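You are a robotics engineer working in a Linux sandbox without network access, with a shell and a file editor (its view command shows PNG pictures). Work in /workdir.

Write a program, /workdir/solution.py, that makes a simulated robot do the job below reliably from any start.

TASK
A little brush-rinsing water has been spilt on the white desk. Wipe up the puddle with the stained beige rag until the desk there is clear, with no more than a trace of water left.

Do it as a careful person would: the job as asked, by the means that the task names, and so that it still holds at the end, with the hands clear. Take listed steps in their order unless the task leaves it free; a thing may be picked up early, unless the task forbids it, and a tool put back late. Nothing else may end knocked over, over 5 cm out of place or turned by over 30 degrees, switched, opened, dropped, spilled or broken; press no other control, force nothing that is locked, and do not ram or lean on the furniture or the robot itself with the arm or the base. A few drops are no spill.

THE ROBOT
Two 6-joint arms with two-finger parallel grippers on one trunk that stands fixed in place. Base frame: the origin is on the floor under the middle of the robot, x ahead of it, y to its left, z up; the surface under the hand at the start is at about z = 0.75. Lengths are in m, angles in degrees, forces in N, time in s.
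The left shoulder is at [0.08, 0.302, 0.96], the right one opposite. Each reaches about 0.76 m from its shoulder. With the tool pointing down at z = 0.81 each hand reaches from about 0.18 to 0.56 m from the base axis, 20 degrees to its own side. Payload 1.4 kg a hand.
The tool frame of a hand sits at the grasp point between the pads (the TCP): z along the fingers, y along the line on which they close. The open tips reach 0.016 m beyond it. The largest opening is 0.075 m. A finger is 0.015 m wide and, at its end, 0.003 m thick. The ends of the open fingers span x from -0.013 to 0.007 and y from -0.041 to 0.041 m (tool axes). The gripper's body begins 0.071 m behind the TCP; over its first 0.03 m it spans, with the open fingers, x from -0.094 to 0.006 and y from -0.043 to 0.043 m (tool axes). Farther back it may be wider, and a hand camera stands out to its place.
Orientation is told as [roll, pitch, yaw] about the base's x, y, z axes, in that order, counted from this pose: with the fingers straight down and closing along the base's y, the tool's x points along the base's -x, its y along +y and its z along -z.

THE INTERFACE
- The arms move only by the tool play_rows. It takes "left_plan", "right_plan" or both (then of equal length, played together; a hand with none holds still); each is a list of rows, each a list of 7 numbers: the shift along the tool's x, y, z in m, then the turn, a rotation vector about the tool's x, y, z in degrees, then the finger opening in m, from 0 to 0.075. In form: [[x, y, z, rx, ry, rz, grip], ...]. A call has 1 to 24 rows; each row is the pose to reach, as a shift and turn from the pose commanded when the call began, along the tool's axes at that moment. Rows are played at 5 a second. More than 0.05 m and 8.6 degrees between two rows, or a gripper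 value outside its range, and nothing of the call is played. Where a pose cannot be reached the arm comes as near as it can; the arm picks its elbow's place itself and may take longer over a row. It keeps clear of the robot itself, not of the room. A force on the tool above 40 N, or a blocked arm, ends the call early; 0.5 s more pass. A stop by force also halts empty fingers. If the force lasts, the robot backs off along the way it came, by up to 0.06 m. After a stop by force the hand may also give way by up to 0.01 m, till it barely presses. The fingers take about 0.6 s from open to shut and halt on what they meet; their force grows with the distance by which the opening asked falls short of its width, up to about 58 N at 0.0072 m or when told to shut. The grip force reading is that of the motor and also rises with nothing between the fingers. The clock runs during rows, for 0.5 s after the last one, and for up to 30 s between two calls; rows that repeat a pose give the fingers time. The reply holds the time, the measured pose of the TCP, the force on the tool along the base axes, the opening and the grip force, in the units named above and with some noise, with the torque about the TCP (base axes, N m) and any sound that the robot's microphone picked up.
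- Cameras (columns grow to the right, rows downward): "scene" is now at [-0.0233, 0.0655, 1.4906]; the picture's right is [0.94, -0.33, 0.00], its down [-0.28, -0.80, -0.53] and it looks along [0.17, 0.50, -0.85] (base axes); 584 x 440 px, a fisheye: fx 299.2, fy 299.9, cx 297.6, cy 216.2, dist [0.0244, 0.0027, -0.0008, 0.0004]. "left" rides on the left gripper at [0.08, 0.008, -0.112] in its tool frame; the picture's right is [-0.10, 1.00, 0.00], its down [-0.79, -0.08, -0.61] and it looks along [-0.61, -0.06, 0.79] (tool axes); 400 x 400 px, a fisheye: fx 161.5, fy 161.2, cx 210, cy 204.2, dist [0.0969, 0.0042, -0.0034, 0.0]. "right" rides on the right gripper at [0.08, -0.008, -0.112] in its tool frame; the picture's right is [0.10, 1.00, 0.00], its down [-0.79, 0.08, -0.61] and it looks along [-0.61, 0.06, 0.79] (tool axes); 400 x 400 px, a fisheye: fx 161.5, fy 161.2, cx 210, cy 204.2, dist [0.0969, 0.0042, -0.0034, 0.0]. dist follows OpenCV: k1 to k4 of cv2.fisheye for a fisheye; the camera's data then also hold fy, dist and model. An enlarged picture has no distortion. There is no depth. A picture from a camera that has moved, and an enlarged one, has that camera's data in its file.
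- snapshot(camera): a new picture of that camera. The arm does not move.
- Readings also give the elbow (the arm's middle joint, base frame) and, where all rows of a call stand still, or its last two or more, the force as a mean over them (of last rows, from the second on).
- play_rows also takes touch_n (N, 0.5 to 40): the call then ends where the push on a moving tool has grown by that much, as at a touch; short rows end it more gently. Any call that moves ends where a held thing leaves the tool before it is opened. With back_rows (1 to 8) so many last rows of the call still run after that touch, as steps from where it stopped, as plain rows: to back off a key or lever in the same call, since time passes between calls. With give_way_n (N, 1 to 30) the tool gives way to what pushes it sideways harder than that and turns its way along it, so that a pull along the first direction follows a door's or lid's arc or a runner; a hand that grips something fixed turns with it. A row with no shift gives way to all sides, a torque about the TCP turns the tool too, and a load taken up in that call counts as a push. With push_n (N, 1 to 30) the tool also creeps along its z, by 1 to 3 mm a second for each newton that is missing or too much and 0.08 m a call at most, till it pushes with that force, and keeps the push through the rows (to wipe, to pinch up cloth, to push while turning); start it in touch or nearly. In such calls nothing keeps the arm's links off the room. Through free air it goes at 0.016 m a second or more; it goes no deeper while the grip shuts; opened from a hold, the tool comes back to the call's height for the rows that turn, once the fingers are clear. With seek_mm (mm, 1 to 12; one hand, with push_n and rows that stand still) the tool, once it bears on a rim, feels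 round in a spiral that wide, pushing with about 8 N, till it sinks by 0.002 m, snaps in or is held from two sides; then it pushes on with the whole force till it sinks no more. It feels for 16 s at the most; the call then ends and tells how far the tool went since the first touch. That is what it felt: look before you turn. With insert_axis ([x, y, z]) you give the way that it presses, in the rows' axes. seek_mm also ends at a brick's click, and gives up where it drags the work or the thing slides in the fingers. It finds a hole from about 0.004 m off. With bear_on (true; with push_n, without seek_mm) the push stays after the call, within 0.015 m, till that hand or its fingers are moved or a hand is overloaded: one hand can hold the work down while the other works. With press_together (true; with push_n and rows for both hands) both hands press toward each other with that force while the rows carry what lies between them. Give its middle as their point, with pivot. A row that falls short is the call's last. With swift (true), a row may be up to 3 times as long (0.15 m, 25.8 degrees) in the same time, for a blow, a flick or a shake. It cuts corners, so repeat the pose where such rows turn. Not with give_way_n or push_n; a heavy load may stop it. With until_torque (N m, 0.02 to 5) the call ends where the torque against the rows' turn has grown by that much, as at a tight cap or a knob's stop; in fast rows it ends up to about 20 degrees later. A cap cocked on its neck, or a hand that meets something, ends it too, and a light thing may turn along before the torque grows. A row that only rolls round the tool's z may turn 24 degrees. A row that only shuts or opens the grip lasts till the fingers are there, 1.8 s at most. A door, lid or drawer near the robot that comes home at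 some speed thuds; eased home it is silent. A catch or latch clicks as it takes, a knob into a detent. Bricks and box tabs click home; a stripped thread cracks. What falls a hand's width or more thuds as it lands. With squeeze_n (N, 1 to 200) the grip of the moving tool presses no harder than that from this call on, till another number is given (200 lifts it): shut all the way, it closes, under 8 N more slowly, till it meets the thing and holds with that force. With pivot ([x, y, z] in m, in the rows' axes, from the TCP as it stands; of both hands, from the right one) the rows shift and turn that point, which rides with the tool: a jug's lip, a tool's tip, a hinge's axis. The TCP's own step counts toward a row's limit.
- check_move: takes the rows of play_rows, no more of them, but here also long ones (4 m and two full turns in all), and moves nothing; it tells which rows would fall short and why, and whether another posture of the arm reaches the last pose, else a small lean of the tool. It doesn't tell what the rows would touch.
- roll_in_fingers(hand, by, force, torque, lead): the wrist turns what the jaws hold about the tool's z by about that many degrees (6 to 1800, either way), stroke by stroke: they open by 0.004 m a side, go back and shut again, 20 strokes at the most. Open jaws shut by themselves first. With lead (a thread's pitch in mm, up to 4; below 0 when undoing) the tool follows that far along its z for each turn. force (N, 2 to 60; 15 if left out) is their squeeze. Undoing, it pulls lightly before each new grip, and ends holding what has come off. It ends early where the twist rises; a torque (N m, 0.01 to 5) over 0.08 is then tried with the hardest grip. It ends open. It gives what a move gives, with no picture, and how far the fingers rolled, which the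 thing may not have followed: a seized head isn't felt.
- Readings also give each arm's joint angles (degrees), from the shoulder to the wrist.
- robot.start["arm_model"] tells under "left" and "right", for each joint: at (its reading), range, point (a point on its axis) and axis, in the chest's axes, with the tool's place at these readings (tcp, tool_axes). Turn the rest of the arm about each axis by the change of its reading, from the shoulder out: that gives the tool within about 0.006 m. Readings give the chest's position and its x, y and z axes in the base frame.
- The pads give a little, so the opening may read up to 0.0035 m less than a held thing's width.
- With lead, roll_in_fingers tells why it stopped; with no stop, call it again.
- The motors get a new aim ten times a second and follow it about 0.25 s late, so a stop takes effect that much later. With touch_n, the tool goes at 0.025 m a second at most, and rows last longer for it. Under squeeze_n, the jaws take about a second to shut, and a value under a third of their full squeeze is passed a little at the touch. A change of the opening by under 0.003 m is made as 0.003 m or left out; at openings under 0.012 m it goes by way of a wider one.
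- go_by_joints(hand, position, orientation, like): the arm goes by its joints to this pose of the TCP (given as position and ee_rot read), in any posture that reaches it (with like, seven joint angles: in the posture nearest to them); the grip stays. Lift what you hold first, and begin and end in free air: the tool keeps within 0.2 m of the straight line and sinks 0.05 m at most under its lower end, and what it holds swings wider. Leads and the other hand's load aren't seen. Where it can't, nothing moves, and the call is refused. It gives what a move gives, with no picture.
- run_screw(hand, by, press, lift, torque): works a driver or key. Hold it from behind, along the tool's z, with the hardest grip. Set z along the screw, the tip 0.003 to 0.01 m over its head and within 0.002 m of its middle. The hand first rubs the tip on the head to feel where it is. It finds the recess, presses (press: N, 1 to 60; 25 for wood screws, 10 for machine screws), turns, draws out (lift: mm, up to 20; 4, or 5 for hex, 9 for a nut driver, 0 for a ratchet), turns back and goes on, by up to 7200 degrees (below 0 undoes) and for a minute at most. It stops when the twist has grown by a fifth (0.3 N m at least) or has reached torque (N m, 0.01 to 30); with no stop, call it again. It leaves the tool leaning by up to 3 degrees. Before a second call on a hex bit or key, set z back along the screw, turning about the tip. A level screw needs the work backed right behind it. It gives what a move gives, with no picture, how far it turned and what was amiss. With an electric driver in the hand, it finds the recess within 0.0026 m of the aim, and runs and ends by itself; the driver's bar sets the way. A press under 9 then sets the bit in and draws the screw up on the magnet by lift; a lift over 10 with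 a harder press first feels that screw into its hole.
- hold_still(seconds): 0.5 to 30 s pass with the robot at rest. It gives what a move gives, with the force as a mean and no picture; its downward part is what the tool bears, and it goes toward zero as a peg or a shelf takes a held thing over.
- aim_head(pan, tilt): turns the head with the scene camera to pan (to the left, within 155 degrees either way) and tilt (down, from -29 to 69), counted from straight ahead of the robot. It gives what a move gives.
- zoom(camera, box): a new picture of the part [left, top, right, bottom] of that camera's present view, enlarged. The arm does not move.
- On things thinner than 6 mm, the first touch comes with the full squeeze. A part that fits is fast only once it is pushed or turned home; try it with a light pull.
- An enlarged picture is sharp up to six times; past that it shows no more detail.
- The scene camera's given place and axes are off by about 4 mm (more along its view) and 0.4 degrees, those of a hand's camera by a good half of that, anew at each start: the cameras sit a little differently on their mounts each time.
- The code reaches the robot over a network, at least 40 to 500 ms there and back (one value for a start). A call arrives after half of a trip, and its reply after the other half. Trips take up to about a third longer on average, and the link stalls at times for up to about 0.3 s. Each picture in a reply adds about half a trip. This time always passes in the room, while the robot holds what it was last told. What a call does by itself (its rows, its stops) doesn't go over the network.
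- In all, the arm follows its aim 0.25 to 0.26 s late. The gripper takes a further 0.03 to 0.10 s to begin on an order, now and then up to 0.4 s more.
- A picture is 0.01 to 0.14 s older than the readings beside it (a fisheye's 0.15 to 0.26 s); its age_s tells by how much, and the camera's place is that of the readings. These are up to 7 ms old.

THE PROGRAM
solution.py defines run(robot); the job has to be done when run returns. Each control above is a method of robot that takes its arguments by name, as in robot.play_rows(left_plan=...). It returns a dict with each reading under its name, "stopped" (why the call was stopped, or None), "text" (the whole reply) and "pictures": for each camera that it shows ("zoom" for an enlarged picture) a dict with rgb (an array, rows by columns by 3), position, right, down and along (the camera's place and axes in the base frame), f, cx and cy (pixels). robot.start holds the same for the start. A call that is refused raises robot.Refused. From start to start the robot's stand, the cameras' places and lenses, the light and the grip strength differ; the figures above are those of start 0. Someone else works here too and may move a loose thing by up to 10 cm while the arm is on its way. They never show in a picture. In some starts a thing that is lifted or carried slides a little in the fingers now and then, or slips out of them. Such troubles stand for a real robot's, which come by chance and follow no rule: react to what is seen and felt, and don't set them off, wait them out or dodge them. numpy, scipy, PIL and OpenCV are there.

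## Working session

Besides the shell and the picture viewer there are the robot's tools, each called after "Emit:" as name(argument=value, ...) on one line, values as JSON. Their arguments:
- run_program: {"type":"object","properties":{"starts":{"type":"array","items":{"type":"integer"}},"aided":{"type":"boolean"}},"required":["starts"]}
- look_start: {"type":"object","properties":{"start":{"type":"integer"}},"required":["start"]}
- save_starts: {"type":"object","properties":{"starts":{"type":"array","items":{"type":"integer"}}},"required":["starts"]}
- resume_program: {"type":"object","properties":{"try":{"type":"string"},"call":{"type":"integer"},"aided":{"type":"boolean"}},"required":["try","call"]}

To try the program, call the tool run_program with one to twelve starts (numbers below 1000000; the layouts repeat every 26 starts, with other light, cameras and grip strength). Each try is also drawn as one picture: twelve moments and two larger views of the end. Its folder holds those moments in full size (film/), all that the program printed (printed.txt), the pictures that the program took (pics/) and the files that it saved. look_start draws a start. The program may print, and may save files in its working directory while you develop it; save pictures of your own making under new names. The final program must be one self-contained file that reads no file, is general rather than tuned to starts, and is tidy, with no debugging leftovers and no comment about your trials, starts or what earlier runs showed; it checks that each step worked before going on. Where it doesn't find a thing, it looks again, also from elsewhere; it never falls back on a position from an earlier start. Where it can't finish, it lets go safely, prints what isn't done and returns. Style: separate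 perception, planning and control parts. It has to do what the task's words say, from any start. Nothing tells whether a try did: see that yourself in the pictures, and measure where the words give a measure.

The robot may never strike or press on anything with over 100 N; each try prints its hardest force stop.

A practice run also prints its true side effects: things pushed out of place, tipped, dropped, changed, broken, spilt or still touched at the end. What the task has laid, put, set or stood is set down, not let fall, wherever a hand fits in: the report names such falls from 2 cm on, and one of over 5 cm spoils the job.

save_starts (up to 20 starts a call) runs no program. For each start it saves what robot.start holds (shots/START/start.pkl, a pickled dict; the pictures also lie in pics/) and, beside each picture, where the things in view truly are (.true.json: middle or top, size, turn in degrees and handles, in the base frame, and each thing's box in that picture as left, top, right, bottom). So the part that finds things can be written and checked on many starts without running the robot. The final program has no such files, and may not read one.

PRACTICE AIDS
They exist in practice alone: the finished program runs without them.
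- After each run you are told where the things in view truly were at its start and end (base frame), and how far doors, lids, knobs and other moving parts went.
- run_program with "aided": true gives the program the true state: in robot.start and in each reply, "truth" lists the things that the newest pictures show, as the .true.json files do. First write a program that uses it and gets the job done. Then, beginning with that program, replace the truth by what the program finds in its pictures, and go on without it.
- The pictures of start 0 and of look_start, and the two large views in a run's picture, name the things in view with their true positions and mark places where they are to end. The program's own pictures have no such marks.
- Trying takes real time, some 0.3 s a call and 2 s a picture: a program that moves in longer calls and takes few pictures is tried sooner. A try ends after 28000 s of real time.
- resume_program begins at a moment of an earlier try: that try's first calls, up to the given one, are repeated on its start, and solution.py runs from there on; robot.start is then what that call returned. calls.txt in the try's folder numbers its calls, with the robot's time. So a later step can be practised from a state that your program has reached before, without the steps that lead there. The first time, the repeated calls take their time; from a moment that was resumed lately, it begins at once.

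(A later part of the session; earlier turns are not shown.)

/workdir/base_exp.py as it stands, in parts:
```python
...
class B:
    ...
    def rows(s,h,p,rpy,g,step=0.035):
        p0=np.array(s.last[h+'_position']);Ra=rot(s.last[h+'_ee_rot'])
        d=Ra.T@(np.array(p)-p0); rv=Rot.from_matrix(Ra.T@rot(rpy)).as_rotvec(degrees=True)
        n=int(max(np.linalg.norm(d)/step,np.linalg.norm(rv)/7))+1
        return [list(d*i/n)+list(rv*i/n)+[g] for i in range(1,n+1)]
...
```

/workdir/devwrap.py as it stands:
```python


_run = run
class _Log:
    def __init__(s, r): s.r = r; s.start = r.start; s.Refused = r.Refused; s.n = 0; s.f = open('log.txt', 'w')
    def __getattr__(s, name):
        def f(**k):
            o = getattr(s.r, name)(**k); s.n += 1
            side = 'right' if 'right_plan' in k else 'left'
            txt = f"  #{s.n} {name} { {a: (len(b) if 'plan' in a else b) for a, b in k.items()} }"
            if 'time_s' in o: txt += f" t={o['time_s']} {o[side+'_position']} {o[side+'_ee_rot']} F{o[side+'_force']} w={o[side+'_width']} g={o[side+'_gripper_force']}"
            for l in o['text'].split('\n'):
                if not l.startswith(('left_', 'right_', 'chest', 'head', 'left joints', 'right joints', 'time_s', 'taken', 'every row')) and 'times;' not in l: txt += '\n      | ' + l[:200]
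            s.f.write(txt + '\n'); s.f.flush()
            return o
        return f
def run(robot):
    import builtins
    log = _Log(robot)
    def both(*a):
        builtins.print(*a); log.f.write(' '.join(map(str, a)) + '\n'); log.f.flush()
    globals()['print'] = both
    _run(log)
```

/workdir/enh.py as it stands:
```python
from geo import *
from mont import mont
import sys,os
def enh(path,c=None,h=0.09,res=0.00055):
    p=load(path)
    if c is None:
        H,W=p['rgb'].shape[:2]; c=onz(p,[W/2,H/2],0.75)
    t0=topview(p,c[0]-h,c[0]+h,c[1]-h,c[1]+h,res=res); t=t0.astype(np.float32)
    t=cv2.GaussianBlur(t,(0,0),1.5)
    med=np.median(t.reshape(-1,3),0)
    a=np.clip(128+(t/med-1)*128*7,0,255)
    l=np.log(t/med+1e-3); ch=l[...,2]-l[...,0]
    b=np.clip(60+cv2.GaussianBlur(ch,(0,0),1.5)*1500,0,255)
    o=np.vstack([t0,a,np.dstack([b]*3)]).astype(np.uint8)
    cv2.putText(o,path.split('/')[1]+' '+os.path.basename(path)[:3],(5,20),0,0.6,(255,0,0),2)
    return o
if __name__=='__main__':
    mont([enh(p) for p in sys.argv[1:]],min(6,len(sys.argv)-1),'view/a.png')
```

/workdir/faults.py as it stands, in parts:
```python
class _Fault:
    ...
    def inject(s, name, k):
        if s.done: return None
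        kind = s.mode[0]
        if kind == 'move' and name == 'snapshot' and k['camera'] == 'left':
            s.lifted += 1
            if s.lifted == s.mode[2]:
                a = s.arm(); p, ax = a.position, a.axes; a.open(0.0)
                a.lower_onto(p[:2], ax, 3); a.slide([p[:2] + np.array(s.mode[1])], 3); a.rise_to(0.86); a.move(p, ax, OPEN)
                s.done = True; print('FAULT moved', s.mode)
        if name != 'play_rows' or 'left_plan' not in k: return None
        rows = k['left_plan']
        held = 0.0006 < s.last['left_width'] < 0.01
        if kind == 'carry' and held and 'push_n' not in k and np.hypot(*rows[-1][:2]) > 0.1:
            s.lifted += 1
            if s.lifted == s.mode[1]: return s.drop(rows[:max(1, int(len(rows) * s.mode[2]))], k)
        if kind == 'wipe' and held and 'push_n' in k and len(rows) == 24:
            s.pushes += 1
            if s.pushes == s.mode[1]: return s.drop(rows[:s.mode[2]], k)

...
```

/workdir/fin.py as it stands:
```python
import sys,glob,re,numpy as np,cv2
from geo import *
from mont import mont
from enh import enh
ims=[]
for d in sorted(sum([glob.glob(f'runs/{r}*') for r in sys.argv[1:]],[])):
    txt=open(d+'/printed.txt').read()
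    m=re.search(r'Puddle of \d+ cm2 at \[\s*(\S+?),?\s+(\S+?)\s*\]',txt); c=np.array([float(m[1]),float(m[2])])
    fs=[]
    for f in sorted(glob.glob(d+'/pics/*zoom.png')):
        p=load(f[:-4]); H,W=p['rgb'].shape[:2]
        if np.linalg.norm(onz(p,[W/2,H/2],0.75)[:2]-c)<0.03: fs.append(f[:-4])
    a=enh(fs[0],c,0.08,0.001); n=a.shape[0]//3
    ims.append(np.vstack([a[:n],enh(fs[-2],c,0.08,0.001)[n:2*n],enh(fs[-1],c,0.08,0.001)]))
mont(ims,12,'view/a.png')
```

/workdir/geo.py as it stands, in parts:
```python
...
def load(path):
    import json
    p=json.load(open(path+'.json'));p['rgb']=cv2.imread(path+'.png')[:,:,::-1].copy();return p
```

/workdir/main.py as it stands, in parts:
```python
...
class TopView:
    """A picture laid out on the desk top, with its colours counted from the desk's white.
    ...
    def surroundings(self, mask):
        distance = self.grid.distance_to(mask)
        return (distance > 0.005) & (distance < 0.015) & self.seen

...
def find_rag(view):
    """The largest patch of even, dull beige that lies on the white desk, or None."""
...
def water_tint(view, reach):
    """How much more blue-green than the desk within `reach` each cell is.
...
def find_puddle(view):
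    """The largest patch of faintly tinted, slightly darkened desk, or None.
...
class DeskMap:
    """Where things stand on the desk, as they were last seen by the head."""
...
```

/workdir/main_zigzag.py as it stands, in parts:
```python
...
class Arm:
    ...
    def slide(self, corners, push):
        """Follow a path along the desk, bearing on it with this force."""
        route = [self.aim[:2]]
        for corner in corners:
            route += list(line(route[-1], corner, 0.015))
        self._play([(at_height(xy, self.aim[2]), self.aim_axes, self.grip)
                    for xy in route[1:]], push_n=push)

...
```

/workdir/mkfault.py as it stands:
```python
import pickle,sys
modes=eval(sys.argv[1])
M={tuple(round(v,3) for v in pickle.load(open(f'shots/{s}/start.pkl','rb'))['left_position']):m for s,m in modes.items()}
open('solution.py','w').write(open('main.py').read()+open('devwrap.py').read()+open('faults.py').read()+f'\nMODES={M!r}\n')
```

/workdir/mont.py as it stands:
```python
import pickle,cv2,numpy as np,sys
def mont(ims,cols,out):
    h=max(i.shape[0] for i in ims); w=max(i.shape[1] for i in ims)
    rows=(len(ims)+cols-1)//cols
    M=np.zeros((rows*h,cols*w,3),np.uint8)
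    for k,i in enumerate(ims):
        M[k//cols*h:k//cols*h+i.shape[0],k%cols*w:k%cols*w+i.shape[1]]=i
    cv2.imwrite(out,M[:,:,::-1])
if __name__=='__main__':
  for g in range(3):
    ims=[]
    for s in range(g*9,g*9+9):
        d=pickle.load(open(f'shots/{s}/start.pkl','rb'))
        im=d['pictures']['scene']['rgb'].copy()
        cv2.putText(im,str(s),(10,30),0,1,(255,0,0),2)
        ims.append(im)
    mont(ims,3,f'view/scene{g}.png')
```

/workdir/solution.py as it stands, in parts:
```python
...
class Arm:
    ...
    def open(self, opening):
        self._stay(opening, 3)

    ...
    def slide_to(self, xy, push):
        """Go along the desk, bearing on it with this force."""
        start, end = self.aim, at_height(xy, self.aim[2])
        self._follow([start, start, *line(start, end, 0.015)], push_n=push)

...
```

```bash
cd /workdir && python fin.py 019 && grep -n "push_n': 1.0\|check_move" runs/019_start27/log.txt | cut -c1-170 | head -24; grep -c "" runs/019_start27/log.txt; grep -h "|" runs/019*/log.txt | sort | uniq -c | sort -rn | head
```

```text
13:  #12 check_move {'left_plan': 2}
14:  #13 check_move {'left_plan': 2}
31:  #29 check_move {'left_plan': 19}
32:  #30 check_move {'left_plan': 19}
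35:  #33 play_rows {'left_plan': 8, 'push_n': 1.0} t=36.0 [0.2575, 0.0672, 0.7786] [-1.2, 7.6, 44.7] F[-0.3, 1.0, 2.2] w=0.0019 g=28.9
37:  #35 play_rows {'left_plan': 10, 'push_n': 1.0} t=40.5 [0.2818, 0.1241, 0.7721] [-1.8, 8.8, 44.7] F[4.7, -2.8, 0.2] w=0.0019 g=28.7
39:  #37 play_rows {'left_plan': 11, 'push_n': 1.0} t=46.0 [0.2705, 0.1148, 0.7721] [-3.8, 10.0, 44.4] F[3.9, -5.3, 1.4] w=0.0019 g=28.6
41:  #39 play_rows {'left_plan': 11, 'push_n': 1.0} t=51.4 [0.259, 0.108, 0.772] [-5.3, 10.6, 44.2] F[2.0, -5.3, 5.7] w=0.0019 g=29.5
43:  #41 play_rows {'left_plan': 10, 'push_n': 1.0} t=56.6 [0.2434, 0.1043, 0.7729] [-5.1, 10.5, 44.2] F[1.8, -3.9, 4.3] w=0.0019 g=28.8
45:  #43 play_rows {'left_plan': 10, 'push_n': 1.0} t=61.7 [0.2278, 0.0913, 0.7732] [-5.0, 10.6, 44.1] F[2.2, -5.7, 4.9] w=0.0019 g=29.2
47:  #45 play_rows {'left_plan': 10, 'push_n': 1.0} t=66.7 [0.2349, 0.097, 0.7731] [-4.9, 10.7, 44.4] F[3.3, -5.2, 2.5] w=0.0019 g=28.6
49:  #47 play_rows {'left_plan': 11, 'push_n': 1.0} t=72.1 [0.2488, 0.1054, 0.7725] [-4.9, 10.5, 44.4] F[1.2, -4.8, 5.0] w=0.0019 g=28.6
51:  #49 play_rows {'left_plan': 11, 'push_n': 1.0} t=77.5 [0.2634, 0.1047, 0.7728] [-5.1, 10.6, 44.4] F[1.4, -3.3, 5.0] w=0.0019 g=28.9
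53:  #51 play_rows {'left_plan': 10, 'push_n': 1.0} t=82.7 [0.2769, 0.104, 0.7724] [-5.0, 10.5, 44.4] F[2.9, -4.0, 4.5] w=0.0019 g=28.6
59:  #56 check_move {'left_plan': 19}
60:  #57 check_move {'left_plan': 19}
63:  #60 play_rows {'left_plan': 8, 'push_n': 1.0} t=93.2 [0.2568, 0.0685, 0.7749] [-0.7, 7.5, 45.1] F[0.0, 0.3, 2.5] w=0.0019 g=28.4
65:  #62 play_rows {'left_plan': 10, 'push_n': 1.0} t=97.8 [0.2839, 0.1175, 0.772] [-2.3, 9.4, 45.0] F[2.2, -3.1, 3.2] w=0.0019 g=28.9
67:  #64 play_rows {'left_plan': 11, 'push_n': 1.0} t=103.2 [0.2708, 0.1111, 0.7722] [-3.8, 10.2, 44.7] F[3.8, -4.4, 4.7] w=0.0019 g=28.3
69:  #66 play_rows {'left_plan': 11, 'push_n': 1.0} t=108.6 [0.2559, 0.1076, 0.7721] [-4.4, 10.6, 44.6] F[1.5, -4.1, 5.9] w=0.0019 g=29.0
71:  #68 play_rows {'left_plan': 10, 'push_n': 1.0} t=113.8 [0.2399, 0.1047, 0.7729] [-4.0, 10.4, 44.7] F[1.2, -4.6, 4.1] w=0.0019 g=29.0
73:  #70 play_rows {'left_plan': 10, 'push_n': 1.0} t=118.9 [0.2253, 0.0922, 0.7736] [-4.2, 10.6, 44.6] F[1.6, -4.8, 3.7] w=0.0019 g=29.3
75:  #72 play_rows {'left_plan': 10, 'push_n': 1.0} t=123.9 [0.2293, 0.102, 0.7732] [-3.6, 10.2, 44.9] F[1.8, -4.4, 2.6] w=0.0019 g=28.8
77:  #74 play_rows {'left_plan': 11, 'push_n': 1.0} t=129.3 [0.2443, 0.1086, 0.7728] [-3.8, 10.2, 44.8] F[1.8, -4.0, 4.5] w=0.0019 g=28.8
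99
```

View /workdir/view/a.png

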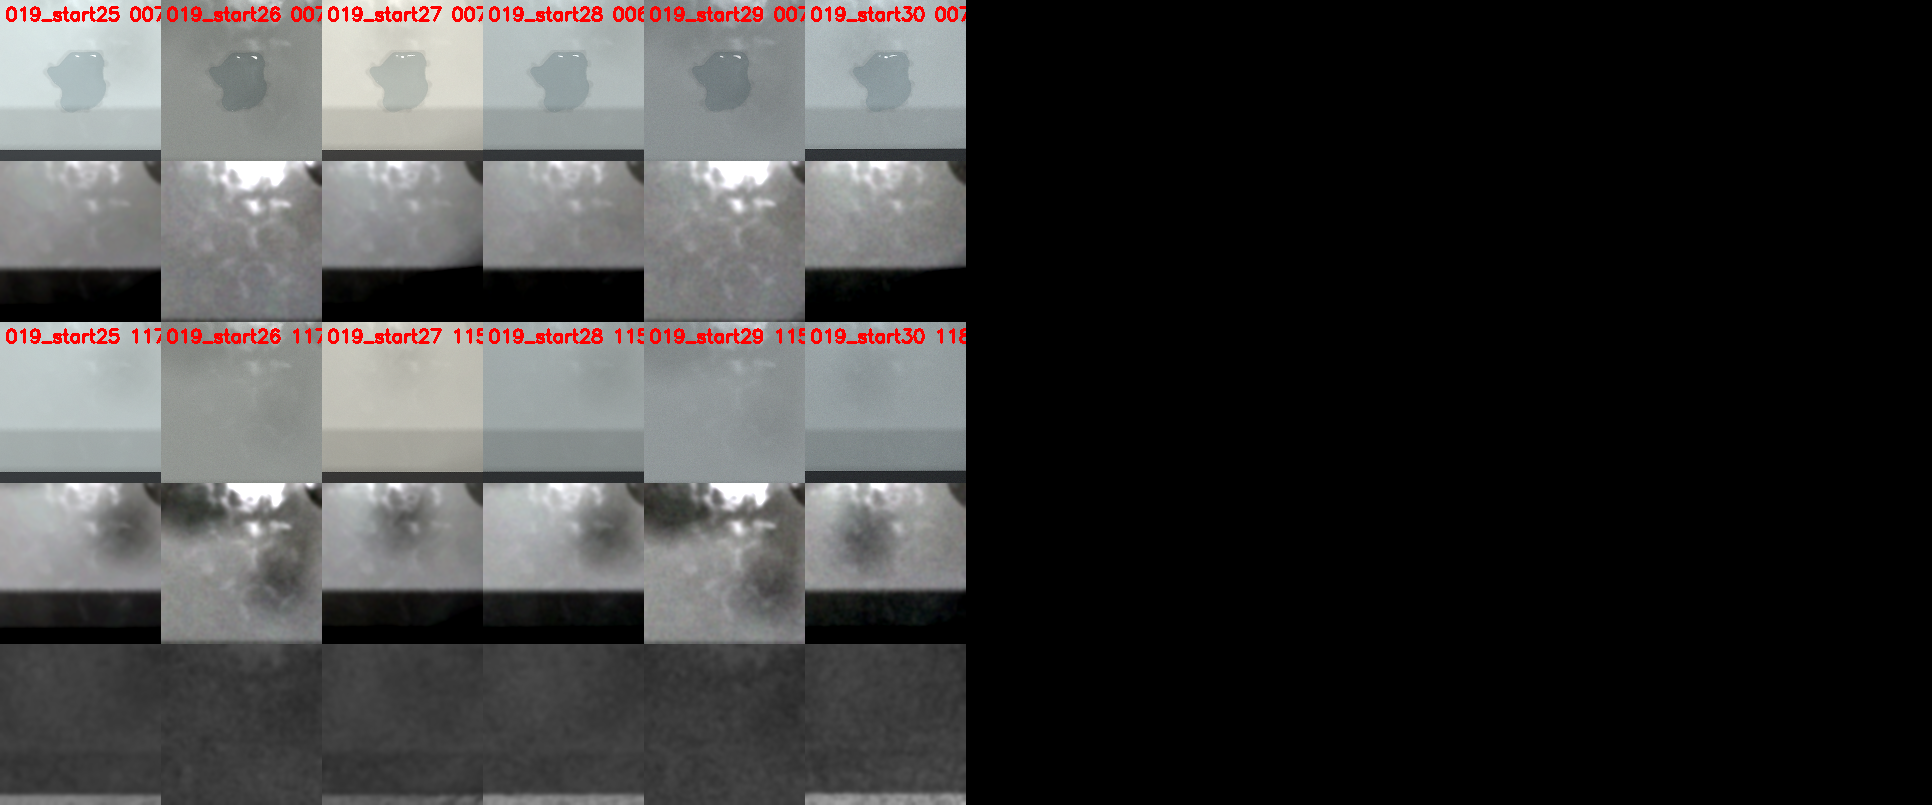

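```bash
cd /workdir && tail -1 runs/015_start22/solution.py; python - <<'EOF'
s=open('faults.py').read()
s=s.replace("a.slide([p[:2] + np.array(s.mode[1])], 3)","a.slide_to(p[:2] + np.array(s.mode[1]), 3)")
s=s.replace("if kind == 'wipe' and held and 'push_n' in k and len(rows) == 24:","if kind == 'wipe' and held and 'push_n' in k and np.hypot(*rows[-1][:2]) > 0.05:")
s=s.replace("if kind == 'carry' and held and 'push_n' not in k and np.hypot(*rows[-1][:2]) > 0.1:","if kind == 'carry' and held and 'push_n' not in k and np.hypot(*rows[-1][:2]) > 0.1 and s.last['left_position'][2] > 0.85:")
open('faults.py','w').write(s)
EOF
for s in 19 20 21 22 23 24; do python -c "
import pickle;print($s,tuple(round(v,3) for v in pickle.load(open('shots/$s/start.pkl','rb'))['left_position']))"; done
```

```text
MODES={(0.304, 0.318, 0.91): ('move', (-0.06, -0.085), 1), (0.306, 0.393, 0.911): ('move', (0.0, 0.09), 2), (0.231, 0.347, 0.953): ('move', (0.1, 0.0), 1), (0.219, 0.329, 1.003): ('carry', 1, 1.0), (0.319, 0.372, 0.93): ('wipe', 2, 22), (0.31, 0.46, 1.001): ('wipe', 1, 4)}
19 (0.304, 0.318, 0.91)
20 (0.306, 0.393, 0.911)
21 (0.231, 0.347, 0.953)
22 (0.219, 0.329, 1.003)
23 (0.319, 0.372, 0.93)
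24 (0.31, 0.46, 1.001)
```

```bash
cd /workdir && python mkfault.py "{19:('carry',2,0.5),20:('carry',1,0.5),21:('move',(-0.06,-0.085),2),22:('carry',1,1.0),23:('wipe',5,9),24:('wipe',1,4)}" && tail -1 solution.py
```

```text
MODES={(0.304, 0.318, 0.91): ('carry', 2, 0.5), (0.306, 0.393, 0.911): ('carry', 1, 0.5), (0.231, 0.347, 0.953): ('move', (-0.06, -0.085), 2), (0.219, 0.329, 1.003): ('carry', 1, 1.0), (0.319, 0.372, 0.93): ('wipe', 5, 9), (0.31, 0.46, 1.001): ('wipe', 1, 4)}
```

Emit:
run_program(starts=[19,20,21,22,23,24])

```text
start 19: the program ran to its end; ended at 252 s after 143 calls; force stops 0; side effects: none; picture: runs/020_start19/film.png
truly, at the start (base frame, m): stained rag middle [0.359, 0.284, 0.757], its own corners [[0.423, 0.229, 0.753], [0.352, 0.199, 0.751], [0.266, 0.313, 0.751], [0.362, 0.322, 0.751]], 71% lying open; rinsing cup middle [0.396, 0.037, 0.793], turned 180.0 degrees; wax dauber middle [0.392, -0.042, 0.785], turned 180.0 degrees; yellow jar cap middle [0.384, 0.446, 0.789], turned -90.0 degrees; yellow paint brush middle [0.384, -0.119, 0.837], turned -178.0 degrees; red paint brush middle [0.385, -0.132, 0.838], turned 179.0 degrees; yellow paint jar middle [0.384, 0.446, 0.771], turned -90.0 degrees; brush pot middle [0.405, -0.125, 0.8], turned 180.0 degrees; red jar cap middle [0.447, 0.466, 0.789], turned -90.0 degrees; black jar cap middle [0.386, 0.522, 0.789], turned -90.0 degrees; red paint jar middle [0.447, 0.466, 0.771], turned -90.0 degrees; black paint jar middle [0.386, 0.522, 0.771], turned -90.0 degrees; green jar cap middle [0.51, 0.478, 0.789], turned -90.0 degrees; open wax tin middle [0.49, -0.095, 0.76], turned 180.0 degrees; green paint jar middle [0.51, 0.478, 0.771], turned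 -90.0 degrees; white paint jar middle [0.574, 0.412, 0.771], turned -90.0 degrees
truly, at the end (base frame, m): stained rag middle [0.36, 0.29, 0.766], its own corners [[0.377, 0.32, 0.757], [0.326, 0.293, 0.758], [0.332, 0.27, 0.75], [0.388, 0.33, 0.764]], 22% lying open; yellow jar cap middle [0.384, 0.446, 0.789], turned -90.0 degrees; yellow paint jar middle [0.384, 0.446, 0.771], turned -90.0 degrees; black jar cap middle [0.386, 0.522, 0.789], turned -90.0 degrees; red jar cap middle [0.447, 0.466, 0.789], turned -90.0 degrees; black paint jar middle [0.386, 0.522, 0.771], turned -90.0 degrees; red paint jar middle [0.447, 0.466, 0.771], turned -90.0 degrees; green jar cap middle [0.51, 0.478, 0.789], turned -90.0 degrees; kitchen scale middle [0.49, -0.45, 0.759], turned -90.0 degrees; red paint brush middle [0.385, -0.132, 0.838], turned 179.0 degrees; green paint jar middle [0.51, 0.478, 0.771], turned -90.0 degrees; yellow paint brush middle [0.384, -0.119, 0.837], turned -178.0 degrees; brush pot middle [0.405, -0.125, 0.8], turned 180.0 degrees; brown sneaker middle [0.529, -0.235, 0.801], turned -176.0 degrees; white paint jar middle [0.574, 0.412, 0.771], turned -90.0 degrees; white shoelace middle [0.495, -0.605, 0.752]
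truly, parts that move: kitchen scale tare button slides from 0 (shut) to 2 (open) mm: -0 at the start, -0 to -0 on the way, -0 at the end
Puddle of 25 cm2 at [0.258 0.13 ].
Rag taken at [0.353 0.287].
FAULT slip
Trying again: the rag slipped out of the fingers.
Rag taken at [0.335 0.24 ].
Wipe 2: no water to be seen.
Wipe 3: no water to be seen.
Done: the desk is clear and the rag lies back in its place.

start 20: the program ran to its end; ended at 192 s after 121 calls; force stops 0; side effects: none; picture: runs/020_start20/film.png
truly, at the start (base frame, m): stained rag middle [0.359, 0.234, 0.757], its own corners [[0.423, 0.179, 0.753], [0.352, 0.149, 0.751], [0.266, 0.263, 0.751], [0.362, 0.272, 0.751]], 71% lying open; yellow jar cap middle [0.384, 0.396, 0.789], turned -90.0 degrees; black jar cap middle [0.386, 0.472, 0.789], turned -90.0 degrees; yellow paint jar middle [0.384, 0.396, 0.771], turned -90.0 degrees; black paint jar middle [0.386, 0.472, 0.771], turned -90.0 degrees; red jar cap middle [0.447, 0.416, 0.789], turned -90.0 degrees; rinsing cup middle [0.396, -0.013, 0.793], turned 180.0 degrees; red paint jar middle [0.447, 0.416, 0.771], turned -90.0 degrees; wax dauber middle [0.392, -0.092, 0.785], turned 180.0 degrees; yellow paint brush middle [0.384, -0.169, 0.837], turned -178.0 degrees; green jar cap middle [0.51, 0.428, 0.789], turned -90.0 degrees; red paint brush middle [0.385, -0.182, 0.838], turned 179.0 degrees; green paint jar middle [0.51, 0.428, 0.771], turned -90.0 degrees; brush pot middle [0.405, -0.175, 0.8], turned 180.0 degrees; white paint jar middle [0.574, 0.362, 0.771], turned -90.0 degrees; mixing cup middle [0.585, 0.438, 0.773], turned 180.0 degrees
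truly, at the end (base frame, m): stained rag middle [0.374, 0.237, 0.77], its own corners [[0.403, 0.241, 0.751], [0.371, 0.228, 0.75], [0.328, 0.248, 0.758], [0.422, 0.272, 0.75]], 22% lying open; yellow jar cap middle [0.384, 0.396, 0.789], turned -90.0 degrees; black jar cap middle [0.386, 0.472, 0.789], turned -90.0 degrees; yellow paint jar middle [0.384, 0.396, 0.771], turned -90.0 degrees; black paint jar middle [0.386, 0.472, 0.771], turned -90.0 degrees; red jar cap middle [0.447, 0.416, 0.789], turned -90.0 degrees; red paint jar middle [0.447, 0.416, 0.771], turned -90.0 degrees; red paint brush middle [0.385, -0.182, 0.838], turned 179.0 degrees; kitchen scale tare button middle [0.404, -0.555, 0.769], slid to -0.0 (shut 0.0, open 0.002); yellow paint brush middle [0.384, -0.169, 0.837], turned -178.0 degrees; green jar cap middle [0.51, 0.428, 0.789], turned -90.0 degrees; green paint jar middle [0.51, 0.428, 0.771], turned -90.0 degrees; kitchen scale middle [0.49, -0.5, 0.759], turned -90.0 degrees; brush pot middle [0.405, -0.175, 0.8], turned 180.0 degrees; brown sneaker middle [0.529, -0.285, 0.801], turned -176.0 degrees; white paint jar middle [0.574, 0.362, 0.771], turned -90.0 degrees
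truly, parts that move: kitchen scale tare button slides from 0 (shut) to 2 (open) mm: -0 at the start, -0 to -0 on the way, -0 at the end; right desk drawer slides from 0 (shut) to 220 (open) mm: 0 at the start, 0 to 0 on the way, 0 at the end
Puddle of 24 cm2 at [0.258 0.075].
Rag taken at [0.352 0.232].
FAULT slip
Trying again: the rag slipped out of the fingers.
Rag taken at [0.326 0.171].
Wipe 1: no water to be seen.
Wipe 2: no water to be seen.
Done: the desk is clear and the rag lies back in its place.

start 21: the program ran to its end; ended at 174 s after 112 calls; force stops 0; side effects: none; picture: runs/020_start21/film.png
truly, at the start (base frame, m): stained rag middle [0.359, 0.284, 0.757], its own corners [[0.423, 0.229, 0.753], [0.352, 0.199, 0.751], [0.266, 0.313, 0.751], [0.362, 0.322, 0.751]], 71% lying open; rinsing cup middle [0.396, 0.037, 0.793], turned 180.0 degrees; wax dauber middle [0.392, -0.042, 0.785], turned 180.0 degrees; yellow paint brush middle [0.384, -0.119, 0.837], turned -178.0 degrees; red paint brush middle [0.385, -0.132, 0.838], turned 179.0 degrees; brush pot middle [0.405, -0.125, 0.8], turned 180.0 degrees; yellow jar cap middle [0.384, 0.446, 0.789], turned -90.0 degrees; yellow paint jar middle [0.384, 0.446, 0.771], turned -90.0 degrees; black jar cap middle [0.386, 0.522, 0.789], turned -90.0 degrees; red jar cap middle [0.447, 0.466, 0.789], turned -90.0 degrees; open wax tin middle [0.49, -0.095, 0.76], turned 180.0 degrees; black paint jar middle [0.386, 0.522, 0.771], turned -90.0 degrees; red paint jar middle [0.447, 0.466, 0.771], turned -90.0 degrees; green jar cap middle [0.51, 0.478, 0.789], turned -90.0 degrees; grey insole middle [0.582, 0.023, 0.752], turned 3.0 degrees; green paint jar middle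 [0.51, 0.478, 0.771], turned -90.0 degrees
truly, at the end (base frame, m): stained rag middle [0.314, 0.287, 0.761], its own corners [[0.377, 0.265, 0.751], [0.29, 0.266, 0.752], [0.278, 0.294, 0.751], [0.343, 0.296, 0.75]], 28% lying open; yellow jar cap middle [0.384, 0.446, 0.789], turned -90.0 degrees; yellow paint jar middle [0.384, 0.446, 0.771], turned -90.0 degrees; black jar cap middle [0.386, 0.522, 0.789], turned -90.0 degrees; red jar cap middle [0.447, 0.466, 0.789], turned -90.0 degrees; kitchen scale tare button middle [0.404, -0.505, 0.769], slid to -0.0 (shut 0.0, open 0.002); black paint jar middle [0.386, 0.522, 0.771], turned -90.0 degrees; red paint jar middle [0.447, 0.466, 0.771], turned -90.0 degrees; kitchen scale middle [0.49, -0.45, 0.759], turned -90.0 degrees; red paint brush middle [0.385, -0.132, 0.838], turned 179.0 degrees; green jar cap middle [0.51, 0.478, 0.789], turned -90.0 degrees; yellow paint brush middle [0.384, -0.119, 0.837], turned -178.0 degrees; green paint jar middle [0.51, 0.478, 0.771], turned -90.0 degrees; brush pot middle [0.405, -0.125, 0.8], turned 180.0 degrees; brown sneaker middle [0.529, -0.235, 0.801], turned -176.0 degrees; white paint jar middle [0.574, 0.412, 0.771], turned -90.0 degrees
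truly, parts that move: kitchen scale tare button slides from 0 (shut) to 2 (open) mm: -0 at the start, -0 to -0 on the way, -0 at the end
Puddle of 25 cm2 at [0.258 0.119].
FAULT moved ('move', (-0.06, -0.085), 2)
Trying again: the rag is no longer under the hand.
Rag taken at [0.3   0.204].
Wipe 1: no water to be seen.
Wipe 2: no water to be seen.
Done: the desk is clear and the rag lies back in its place.

start 22: the program ran to its end; ended at 227 s after 121 calls; force stops 0; side effects: none; picture: runs/020_start22/film.png
truly, at the start (base frame, m): stained rag middle [0.359, 0.284, 0.757], its own corners [[0.423, 0.229, 0.753], [0.352, 0.199, 0.751], [0.266, 0.313, 0.751], [0.362, 0.322, 0.751]], 71% lying open; yellow paint brush middle [0.384, -0.119, 0.837], turned -178.0 degrees; red paint brush middle [0.385, -0.132, 0.838], turned 179.0 degrees; rinsing cup middle [0.396, 0.037, 0.793], turned 180.0 degrees; wax dauber middle [0.392, -0.042, 0.785], turned 180.0 degrees; brush pot middle [0.405, -0.125, 0.8], turned 180.0 degrees; yellow jar cap middle [0.384, 0.446, 0.789], turned -90.0 degrees; yellow paint jar middle [0.384, 0.446, 0.771], turned -90.0 degrees; open wax tin middle [0.49, -0.095, 0.76], turned 180.0 degrees; black jar cap middle [0.386, 0.522, 0.789], turned -90.0 degrees; red jar cap middle [0.447, 0.466, 0.789], turned -90.0 degrees; black paint jar middle [0.386, 0.522, 0.771], turned -90.0 degrees; red paint jar middle [0.447, 0.466, 0.771], turned -90.0 degrees; grey insole middle [0.582, 0.023, 0.752], turned 3.0 degrees; green jar cap middle [0.51, 0.478, 0.789], turned -90.0 degrees; brown sneaker middle [0.529, -0.235, 0.801], turned -176.0 degrees
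truly, at the end (base frame, m): stained rag middle [0.359, 0.277, 0.763], its own corners [[0.407, 0.28, 0.751], [0.366, 0.248, 0.752], [0.326, 0.256, 0.75], [0.389, 0.283, 0.75]], 20% lying open; yellow jar cap middle [0.384, 0.446, 0.789], turned -90.0 degrees; yellow paint jar middle [0.384, 0.446, 0.771], turned -90.0 degrees; black jar cap middle [0.386, 0.522, 0.789], turned -90.0 degrees; red jar cap middle [0.447, 0.466, 0.789], turned -90.0 degrees; kitchen scale tare button middle [0.404, -0.505, 0.769], slid to -0.0 (shut 0.0, open 0.002); black paint jar middle [0.386, 0.522, 0.771], turned -90.0 degrees; red paint jar middle [0.447, 0.466, 0.771], turned -90.0 degrees; kitchen scale middle [0.49, -0.45, 0.759], turned -90.0 degrees; green jar cap middle [0.51, 0.478, 0.789], turned -90.0 degrees; red paint brush middle [0.385, -0.132, 0.838], turned 179.0 degrees; yellow paint brush middle [0.384, -0.119, 0.837], turned -178.0 degrees; green paint jar middle [0.51, 0.478, 0.771], turned -90.0 degrees; brush pot middle [0.405, -0.125, 0.8], turned 180.0 degrees; brown sneaker middle [0.529, -0.235, 0.801], turned -176.0 degrees; white paint jar middle [0.574, 0.412, 0.771], turned -90.0 degrees
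truly, parts that move: kitchen scale tare button slides from 0 (shut) to 2 (open) mm: -0 at the start, -0 to -0 on the way, -0 at the end
Puddle of 24 cm2 at [0.258 0.117].
Rag taken at [0.353 0.286].
FAULT slip
Trying again: the rag slipped out of the fingers.
Rag taken at [0.285 0.126].
Wipe 1: no water to be seen.
Wipe 2: no water to be seen.
Done: the desk is clear and the rag lies back in its place.

start 23: the program ran to its end; ended at 238 s after 135 calls; force stops 0; side effects: none; picture: runs/020_start23/film.png
truly, at the start (base frame, m): stained rag middle [0.359, 0.284, 0.757], its own corners [[0.423, 0.229, 0.753], [0.352, 0.199, 0.751], [0.266, 0.313, 0.751], [0.362, 0.322, 0.751]], 71% lying open; yellow jar cap middle [0.384, 0.446, 0.789], turned -90.0 degrees; rinsing cup middle [0.396, 0.037, 0.793], turned 180.0 degrees; wax dauber middle [0.392, -0.042, 0.785], turned 180.0 degrees; yellow paint jar middle [0.384, 0.446, 0.771], turned -90.0 degrees; yellow paint brush middle [0.384, -0.119, 0.837], turned -178.0 degrees; red paint brush middle [0.385, -0.132, 0.838], turned 179.0 degrees; red jar cap middle [0.447, 0.466, 0.789], turned -90.0 degrees; black jar cap middle [0.386, 0.522, 0.789], turned -90.0 degrees; red paint jar middle [0.447, 0.466, 0.771], turned -90.0 degrees; brush pot middle [0.405, -0.125, 0.8], turned 180.0 degrees; black paint jar middle [0.386, 0.522, 0.771], turned -90.0 degrees; green jar cap middle [0.51, 0.478, 0.789], turned -90.0 degrees; green paint jar middle [0.51, 0.478, 0.771], turned -90.0 degrees; open wax tin middle [0.49, -0.095, 0.76], turned 180.0 degrees; white paint jar middle [0.574, 0.412, 0.771], turned -90.0 degrees
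truly, at the end (base frame, m): stained rag middle [0.352, 0.286, 0.763], its own corners [[0.394, 0.295, 0.751], [0.329, 0.302, 0.75], [0.313, 0.28, 0.751], [0.393, 0.322, 0.751]], 20% lying open; yellow jar cap middle [0.384, 0.446, 0.789], turned -90.0 degrees; yellow paint jar middle [0.384, 0.446, 0.771], turned -90.0 degrees; black jar cap middle [0.386, 0.522, 0.789], turned -90.0 degrees; red jar cap middle [0.447, 0.466, 0.789], turned -90.0 degrees; black paint jar middle [0.386, 0.522, 0.771], turned -90.0 degrees; kitchen scale tare button middle [0.404, -0.505, 0.769], slid to -0.0 (shut 0.0, open 0.002); red paint jar middle [0.447, 0.466, 0.771], turned -90.0 degrees; red paint brush middle [0.385, -0.132, 0.838], turned 179.0 degrees; green jar cap middle [0.51, 0.478, 0.789], turned -90.0 degrees; kitchen scale middle [0.49, -0.45, 0.759], turned -90.0 degrees; green paint jar middle [0.51, 0.478, 0.771], turned -90.0 degrees; brush pot middle [0.405, -0.125, 0.8], turned 180.0 degrees; brown sneaker middle [0.529, -0.235, 0.801], turned -176.0 degrees; white paint jar middle [0.574, 0.412, 0.771], turned -90.0 degrees; white shoelace middle [0.495, -0.605, 0.752]
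truly, parts that move: kitchen scale tare button slides from 0 (shut) to 2 (open) mm: -0 at the start, -0 to -0 on the way, -0 at the end
Puddle of 25 cm2 at [0.257 0.125].
Rag taken at [0.352 0.286].
FAULT slip
Trying again: the rag slipped out of the fingers.
Rag taken at [0.238 0.159].
Wipe 1: no water to be seen.
Wipe 2: no water to be seen.
Done: the desk is clear and the rag lies back in its place.

start 24: the program ran to its end; ended at 224 s after 127 calls; force stops 0; side effects: none; picture: runs/020_start24/film.png
truly, at the start (base frame, m): stained rag middle [0.359, 0.284, 0.757], its own corners [[0.423, 0.229, 0.753], [0.352, 0.199, 0.751], [0.266, 0.313, 0.751], [0.362, 0.322, 0.751]], 71% lying open; rinsing cup middle [0.396, 0.037, 0.793], turned 180.0 degrees; wax dauber middle [0.392, -0.042, 0.785], turned 180.0 degrees; yellow paint brush middle [0.384, -0.119, 0.837], turned -178.0 degrees; red paint brush middle [0.385, -0.132, 0.838], turned 179.0 degrees; yellow jar cap middle [0.384, 0.446, 0.789], turned -90.0 degrees; black jar cap middle [0.386, 0.522, 0.789], turned -90.0 degrees; brush pot middle [0.405, -0.125, 0.8], turned 180.0 degrees; yellow paint jar middle [0.384, 0.446, 0.771], turned -90.0 degrees; red jar cap middle [0.447, 0.466, 0.789], turned -90.0 degrees; black paint jar middle [0.386, 0.522, 0.771], turned -90.0 degrees; red paint jar middle [0.447, 0.466, 0.771], turned -90.0 degrees; green jar cap middle [0.51, 0.478, 0.789], turned -90.0 degrees; open wax tin middle [0.49, -0.095, 0.76], turned 180.0 degrees; green paint jar middle [0.51, 0.478, 0.771], turned -90.0 degrees; white paint jar middle [0.574, 0.412, 0.771], turned -90.0 degrees
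truly, at the end (base frame, m): stained rag middle [0.352, 0.294, 0.762], its own corners [[0.36, 0.284, 0.756], [0.35, 0.29, 0.751], [0.32, 0.296, 0.751], [0.368, 0.298, 0.751]], 22% lying open; yellow jar cap middle [0.384, 0.446, 0.789], turned -90.0 degrees; yellow paint jar middle [0.384, 0.446, 0.771], turned -90.0 degrees; black jar cap middle [0.386, 0.522, 0.789], turned -90.0 degrees; red jar cap middle [0.447, 0.466, 0.789], turned -90.0 degrees; black paint jar middle [0.386, 0.522, 0.771], turned -90.0 degrees; red paint jar middle [0.447, 0.466, 0.771], turned -90.0 degrees; green jar cap middle [0.51, 0.478, 0.789], turned -90.0 degrees; red paint brush middle [0.385, -0.132, 0.838], turned 179.0 degrees; kitchen scale middle [0.49, -0.45, 0.759], turned -90.0 degrees; yellow paint brush middle [0.384, -0.119, 0.837], turned -178.0 degrees; green paint jar middle [0.51, 0.478, 0.771], turned -90.0 degrees; brush pot middle [0.405, -0.125, 0.8], turned 180.0 degrees; brown sneaker middle [0.529, -0.235, 0.801], turned -176.0 degrees; white paint jar middle [0.574, 0.412, 0.771], turned -90.0 degrees; white shoelace middle [0.495, -0.605, 0.752]
truly, parts that move: kitchen scale tare button slides from 0 (shut) to 2 (open) mm: -0 at the start, -0 to -0 on the way, -0 at the end
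Puddle of 24 cm2 at [0.253 0.121].
Rag taken at [0.356 0.282].
FAULT slip
Trying again: the rag slipped out of the fingers.
Rag taken at [0.284 0.093].
Wipe 1: no water to be seen.
Wipe 2: no water to be seen.
Done: the desk is clear and the rag lies back in its place.
```

```bash
cd /workdir && python fin.py 020 && python -c "
import cv2;a=cv2.imread('view/a.png');cv2.imwrite('view/a.png',a[:,:970])"
```

```text
(no output)
```

View /workdir/view/a.png

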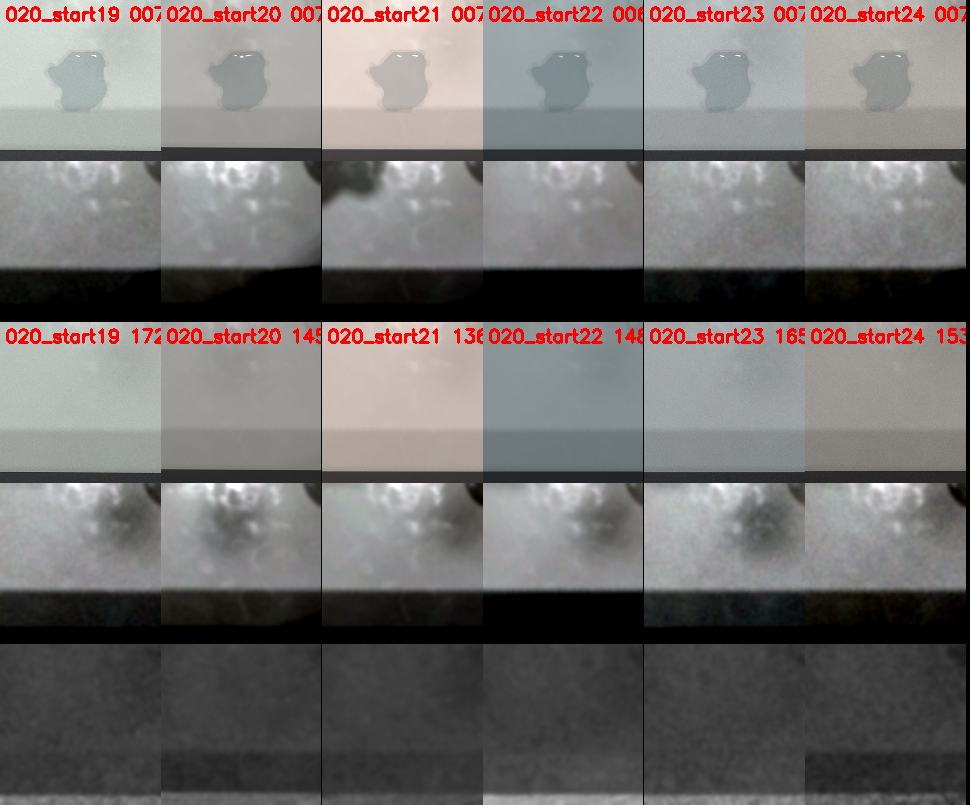

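Emit:
save_starts(starts=[200,201,202,203,204,205,206,207,208,209,210,211,212,213,214,215,216,217,218,219])

```text
shots/200: start.pkl, pics/000_scene.true.json, pics/000_right.true.json, pics/000_left.true.json
shots/201: start.pkl, pics/000_scene.true.json, pics/000_right.true.json, pics/000_left.true.json
shots/202: start.pkl, pics/000_scene.true.json, pics/000_right.true.json, pics/000_left.true.json
shots/203: start.pkl, pics/000_scene.true.json, pics/000_right.true.json, pics/000_left.true.json
shots/204: start.pkl, pics/000_scene.true.json, pics/000_right.true.json, pics/000_left.true.json
shots/205: start.pkl, pics/000_scene.true.json, pics/000_right.true.json, pics/000_left.true.json
shots/206: start.pkl, pics/000_scene.true.json, pics/000_right.true.json, pics/000_left.true.json
shots/207: start.pkl, pics/000_scene.true.json, pics/000_right.true.json, pics/000_left.true.json
shots/208: start.pkl, pics/000_scene.true.json, pics/000_right.true.json, pics/000_left.true.json
shots/209: start.pkl, pics/000_scene.true.json, pics/000_right.true.json, pics/000_left.true.json
shots/210: start.pkl, pics/000_scene.true.json, pics/000_right.true.json, pics/000_left.true.json
shots/211: start.pkl, pics/000_scene.true.json, pics/000_right.true.json, pics/000_left.true.json
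shots/212: start.pkl, pics/000_scene.true.json, pics/000_right.true.json, pics/000_left.true.json
shots/213: start.pkl, pics/000_scene.true.json, pics/000_right.true.json, pics/000_left.true.json
shots/214: start.pkl, pics/000_scene.true.json, pics/000_right.true.json, pics/000_left.true.json
shots/215: start.pkl, pics/000_scene.true.json, pics/000_right.true.json, pics/000_left.true.json
shots/216: start.pkl, pics/000_scene.true.json, pics/000_right.true.json, pics/000_left.true.json
shots/217: start.pkl, pics/000_scene.true.json, pics/000_right.true.json, pics/000_left.true.json
shots/218: start.pkl, pics/000_scene.true.json, pics/000_right.true.json, pics/000_left.true.json
shots/219: start.pkl, pics/000_scene.true.json, pics/000_right.true.json, pics/000_left.true.json
```

Emit:
save_starts(starts=[220,221,222,223,224,225,226,227,228,229,230,231,232,233,234,235,236,237,238,239])

```text
shots/220: start.pkl, pics/000_scene.true.json, pics/000_right.true.json, pics/000_left.true.json
shots/221: start.pkl, pics/000_scene.true.json, pics/000_right.true.json, pics/000_left.true.json
shots/222: start.pkl, pics/000_scene.true.json, pics/000_right.true.json, pics/000_left.true.json
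shots/223: start.pkl, pics/000_scene.true.json, pics/000_right.true.json, pics/000_left.true.json
shots/224: start.pkl, pics/000_scene.true.json, pics/000_right.true.json, pics/000_left.true.json
shots/225: start.pkl, pics/000_scene.true.json, pics/000_right.true.json, pics/000_left.true.json
shots/226: start.pkl, pics/000_scene.true.json, pics/000_right.true.json, pics/000_left.true.json
shots/227: start.pkl, pics/000_scene.true.json, pics/000_right.true.json, pics/000_left.true.json
shots/228: start.pkl, pics/000_scene.true.json, pics/000_right.true.json, pics/000_left.true.json
shots/229: start.pkl, pics/000_scene.true.json, pics/000_right.true.json, pics/000_left.true.json
shots/230: start.pkl, pics/000_scene.true.json, pics/000_right.true.json, pics/000_left.true.json
shots/231: start.pkl, pics/000_scene.true.json, pics/000_right.true.json, pics/000_left.true.json
shots/232: start.pkl, pics/000_scene.true.json, pics/000_right.true.json, pics/000_left.true.json
shots/233: start.pkl, pics/000_scene.true.json, pics/000_right.true.json, pics/000_left.true.json
shots/234: start.pkl, pics/000_scene.true.json, pics/000_right.true.json, pics/000_left.true.json
shots/235: start.pkl, pics/000_scene.true.json, pics/000_right.true.json, pics/000_left.true.json
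shots/236: start.pkl, pics/000_scene.true.json, pics/000_right.true.json, pics/000_left.true.json
shots/237: start.pkl, pics/000_scene.true.json, pics/000_right.true.json, pics/000_left.true.json
shots/238: start.pkl, pics/000_scene.true.json, pics/000_right.true.json, pics/000_left.true.json
shots/239: start.pkl, pics/000_scene.true.json, pics/000_right.true.json, pics/000_left.true.json
```

Emit:
save_starts(starts=[240,241,242,243,244,245,246,247,248,249,250,251,252,253,254,255,256,257,258,259])

```text
shots/240: start.pkl, pics/000_scene.true.json, pics/000_right.true.json, pics/000_left.true.json
shots/241: start.pkl, pics/000_scene.true.json, pics/000_right.true.json, pics/000_left.true.json
shots/242: start.pkl, pics/000_scene.true.json, pics/000_right.true.json, pics/000_left.true.json
shots/243: start.pkl, pics/000_scene.true.json, pics/000_right.true.json, pics/000_left.true.json
shots/244: start.pkl, pics/000_scene.true.json, pics/000_right.true.json, pics/000_left.true.json
shots/245: start.pkl, pics/000_scene.true.json, pics/000_right.true.json, pics/000_left.true.json
shots/246: start.pkl, pics/000_scene.true.json, pics/000_right.true.json, pics/000_left.true.json
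shots/247: start.pkl, pics/000_scene.true.json, pics/000_right.true.json, pics/000_left.true.json
shots/248: start.pkl, pics/000_scene.true.json, pics/000_right.true.json, pics/000_left.true.json
shots/249: start.pkl, pics/000_scene.true.json, pics/000_right.true.json, pics/000_left.true.json
shots/250: start.pkl, pics/000_scene.true.json, pics/000_right.true.json, pics/000_left.true.json
shots/251: start.pkl, pics/000_scene.true.json, pics/000_right.true.json, pics/000_left.true.json
shots/252: start.pkl, pics/000_scene.true.json, pics/000_right.true.json, pics/000_left.true.json
shots/253: start.pkl, pics/000_scene.true.json, pics/000_right.true.json, pics/000_left.true.json
shots/254: start.pkl, pics/000_scene.true.json, pics/000_right.true.json, pics/000_left.true.json
shots/255: start.pkl, pics/000_scene.true.json, pics/000_right.true.json, pics/000_left.true.json
shots/256: start.pkl, pics/000_scene.true.json, pics/000_right.true.json, pics/000_left.true.json
shots/257: start.pkl, pics/000_scene.true.json, pics/000_right.true.json, pics/000_left.true.json
shots/258: start.pkl, pics/000_scene.true.json, pics/000_right.true.json, pics/000_left.true.json
shots/259: start.pkl, pics/000_scene.true.json, pics/000_right.true.json, pics/000_left.true.json
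```

```bash
cd /workdir && cat > t7.py <<'EOF'
import main as M,pickle,json,numpy as np,glob
from scipy import ndimage
S={c:[] for c in ['scene','left','right']}
lay=set()
for s in [*range(32),*range(200,260)]:
    d=pickle.load(open(f'shots/{s}/start.pkl','rb'));T={}
    for c in S:
        for t in json.load(open(f'shots/{s}/pics/000_{c}.true.json'))['things']: T[t['name']]=t
    r=np.array(T['stained rag']['centre'])[:2]; pud=r+[-0.100,-0.159]; lay.add(tuple(r.round(3)))
    for c in S:
        D=M.DeskMap(); v=M.TopView(d['pictures'][c],D.grid); rag=M.find_rag(v); p=M.find_puddle(v)
        okr=rag is not None and np.linalg.norm(rag.middle-r)<(0.03 if c=='scene' else 0.08)
        okp=p is not None and np.linalg.norm(p.middle-pud)<(0.02 if c=='scene' else 0.06)
        if not(okr and okp): print(s,c,'rag',rag and (rag.middle-r).round(3),'pud',p and (p.middle-pud).round(3)); continue
        def m(P):
            k=np.zeros(v.seen.shape,bool); i=np.round((P.points-D.grid.low)/D.grid.cell).astype(int); k[tuple(i.T)]=True; return k
        a,b=m(rag),m(p); a&=v.brownish; ar=v.surroundings(b)
        S[c].append([*np.percentile(v.warmth[a],[50,90]),np.median(v.redness[a]/v.warmth[a]),np.median(M.water_tint(v,0.07)[b]),np.median(v.light[ar&v.plain])-np.median(v.light[b]),np.median(v.redness[b])/np.median(v.warmth[b]),v.plain[b].mean(),p.area*1e4])
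print(lay)
print('warm50 warm90 hue tint dark ratio plain area')
for c in S:
    A=np.array(S[c]); print(c,len(A)); print(A.min(0).round(3)); print(A.max(0).round(3))
EOF
python t7.py
```

```text
29 left rag [-0.011  0.001] pud [ 0.14  -0.102]
200 right rag [-0.002  0.03 ] pud [ 0.378 -0.571]
208 left rag [-0.001 -0.003] pud [ 0.203 -0.146]
{(np.float64(0.409), np.float64(0.284)), (np.float64(0.359), np.float64(0.284)), (np.float64(0.359), np.float64(0.234))}
warm50 warm90 hue tint dark ratio plain area
scene 92
[ 0.286  0.367  0.365  0.029  0.11   0.614  0.951 19.96 ]
[ 0.35   0.449  0.41   0.04   0.174  0.771  1.    24.68 ]
left 90
[ 0.287  0.366  0.369  0.031  0.108  0.578  1.    18.16 ]
[ 0.342  0.442  0.406  0.038  0.176  0.745  1.    26.56 ]
right 91
[ 0.274  0.361  0.369  0.029  0.083  0.543  1.    20.48 ]
[ 0.338  0.454  0.415  0.048  0.171  0.729  1.    28.12 ]
```

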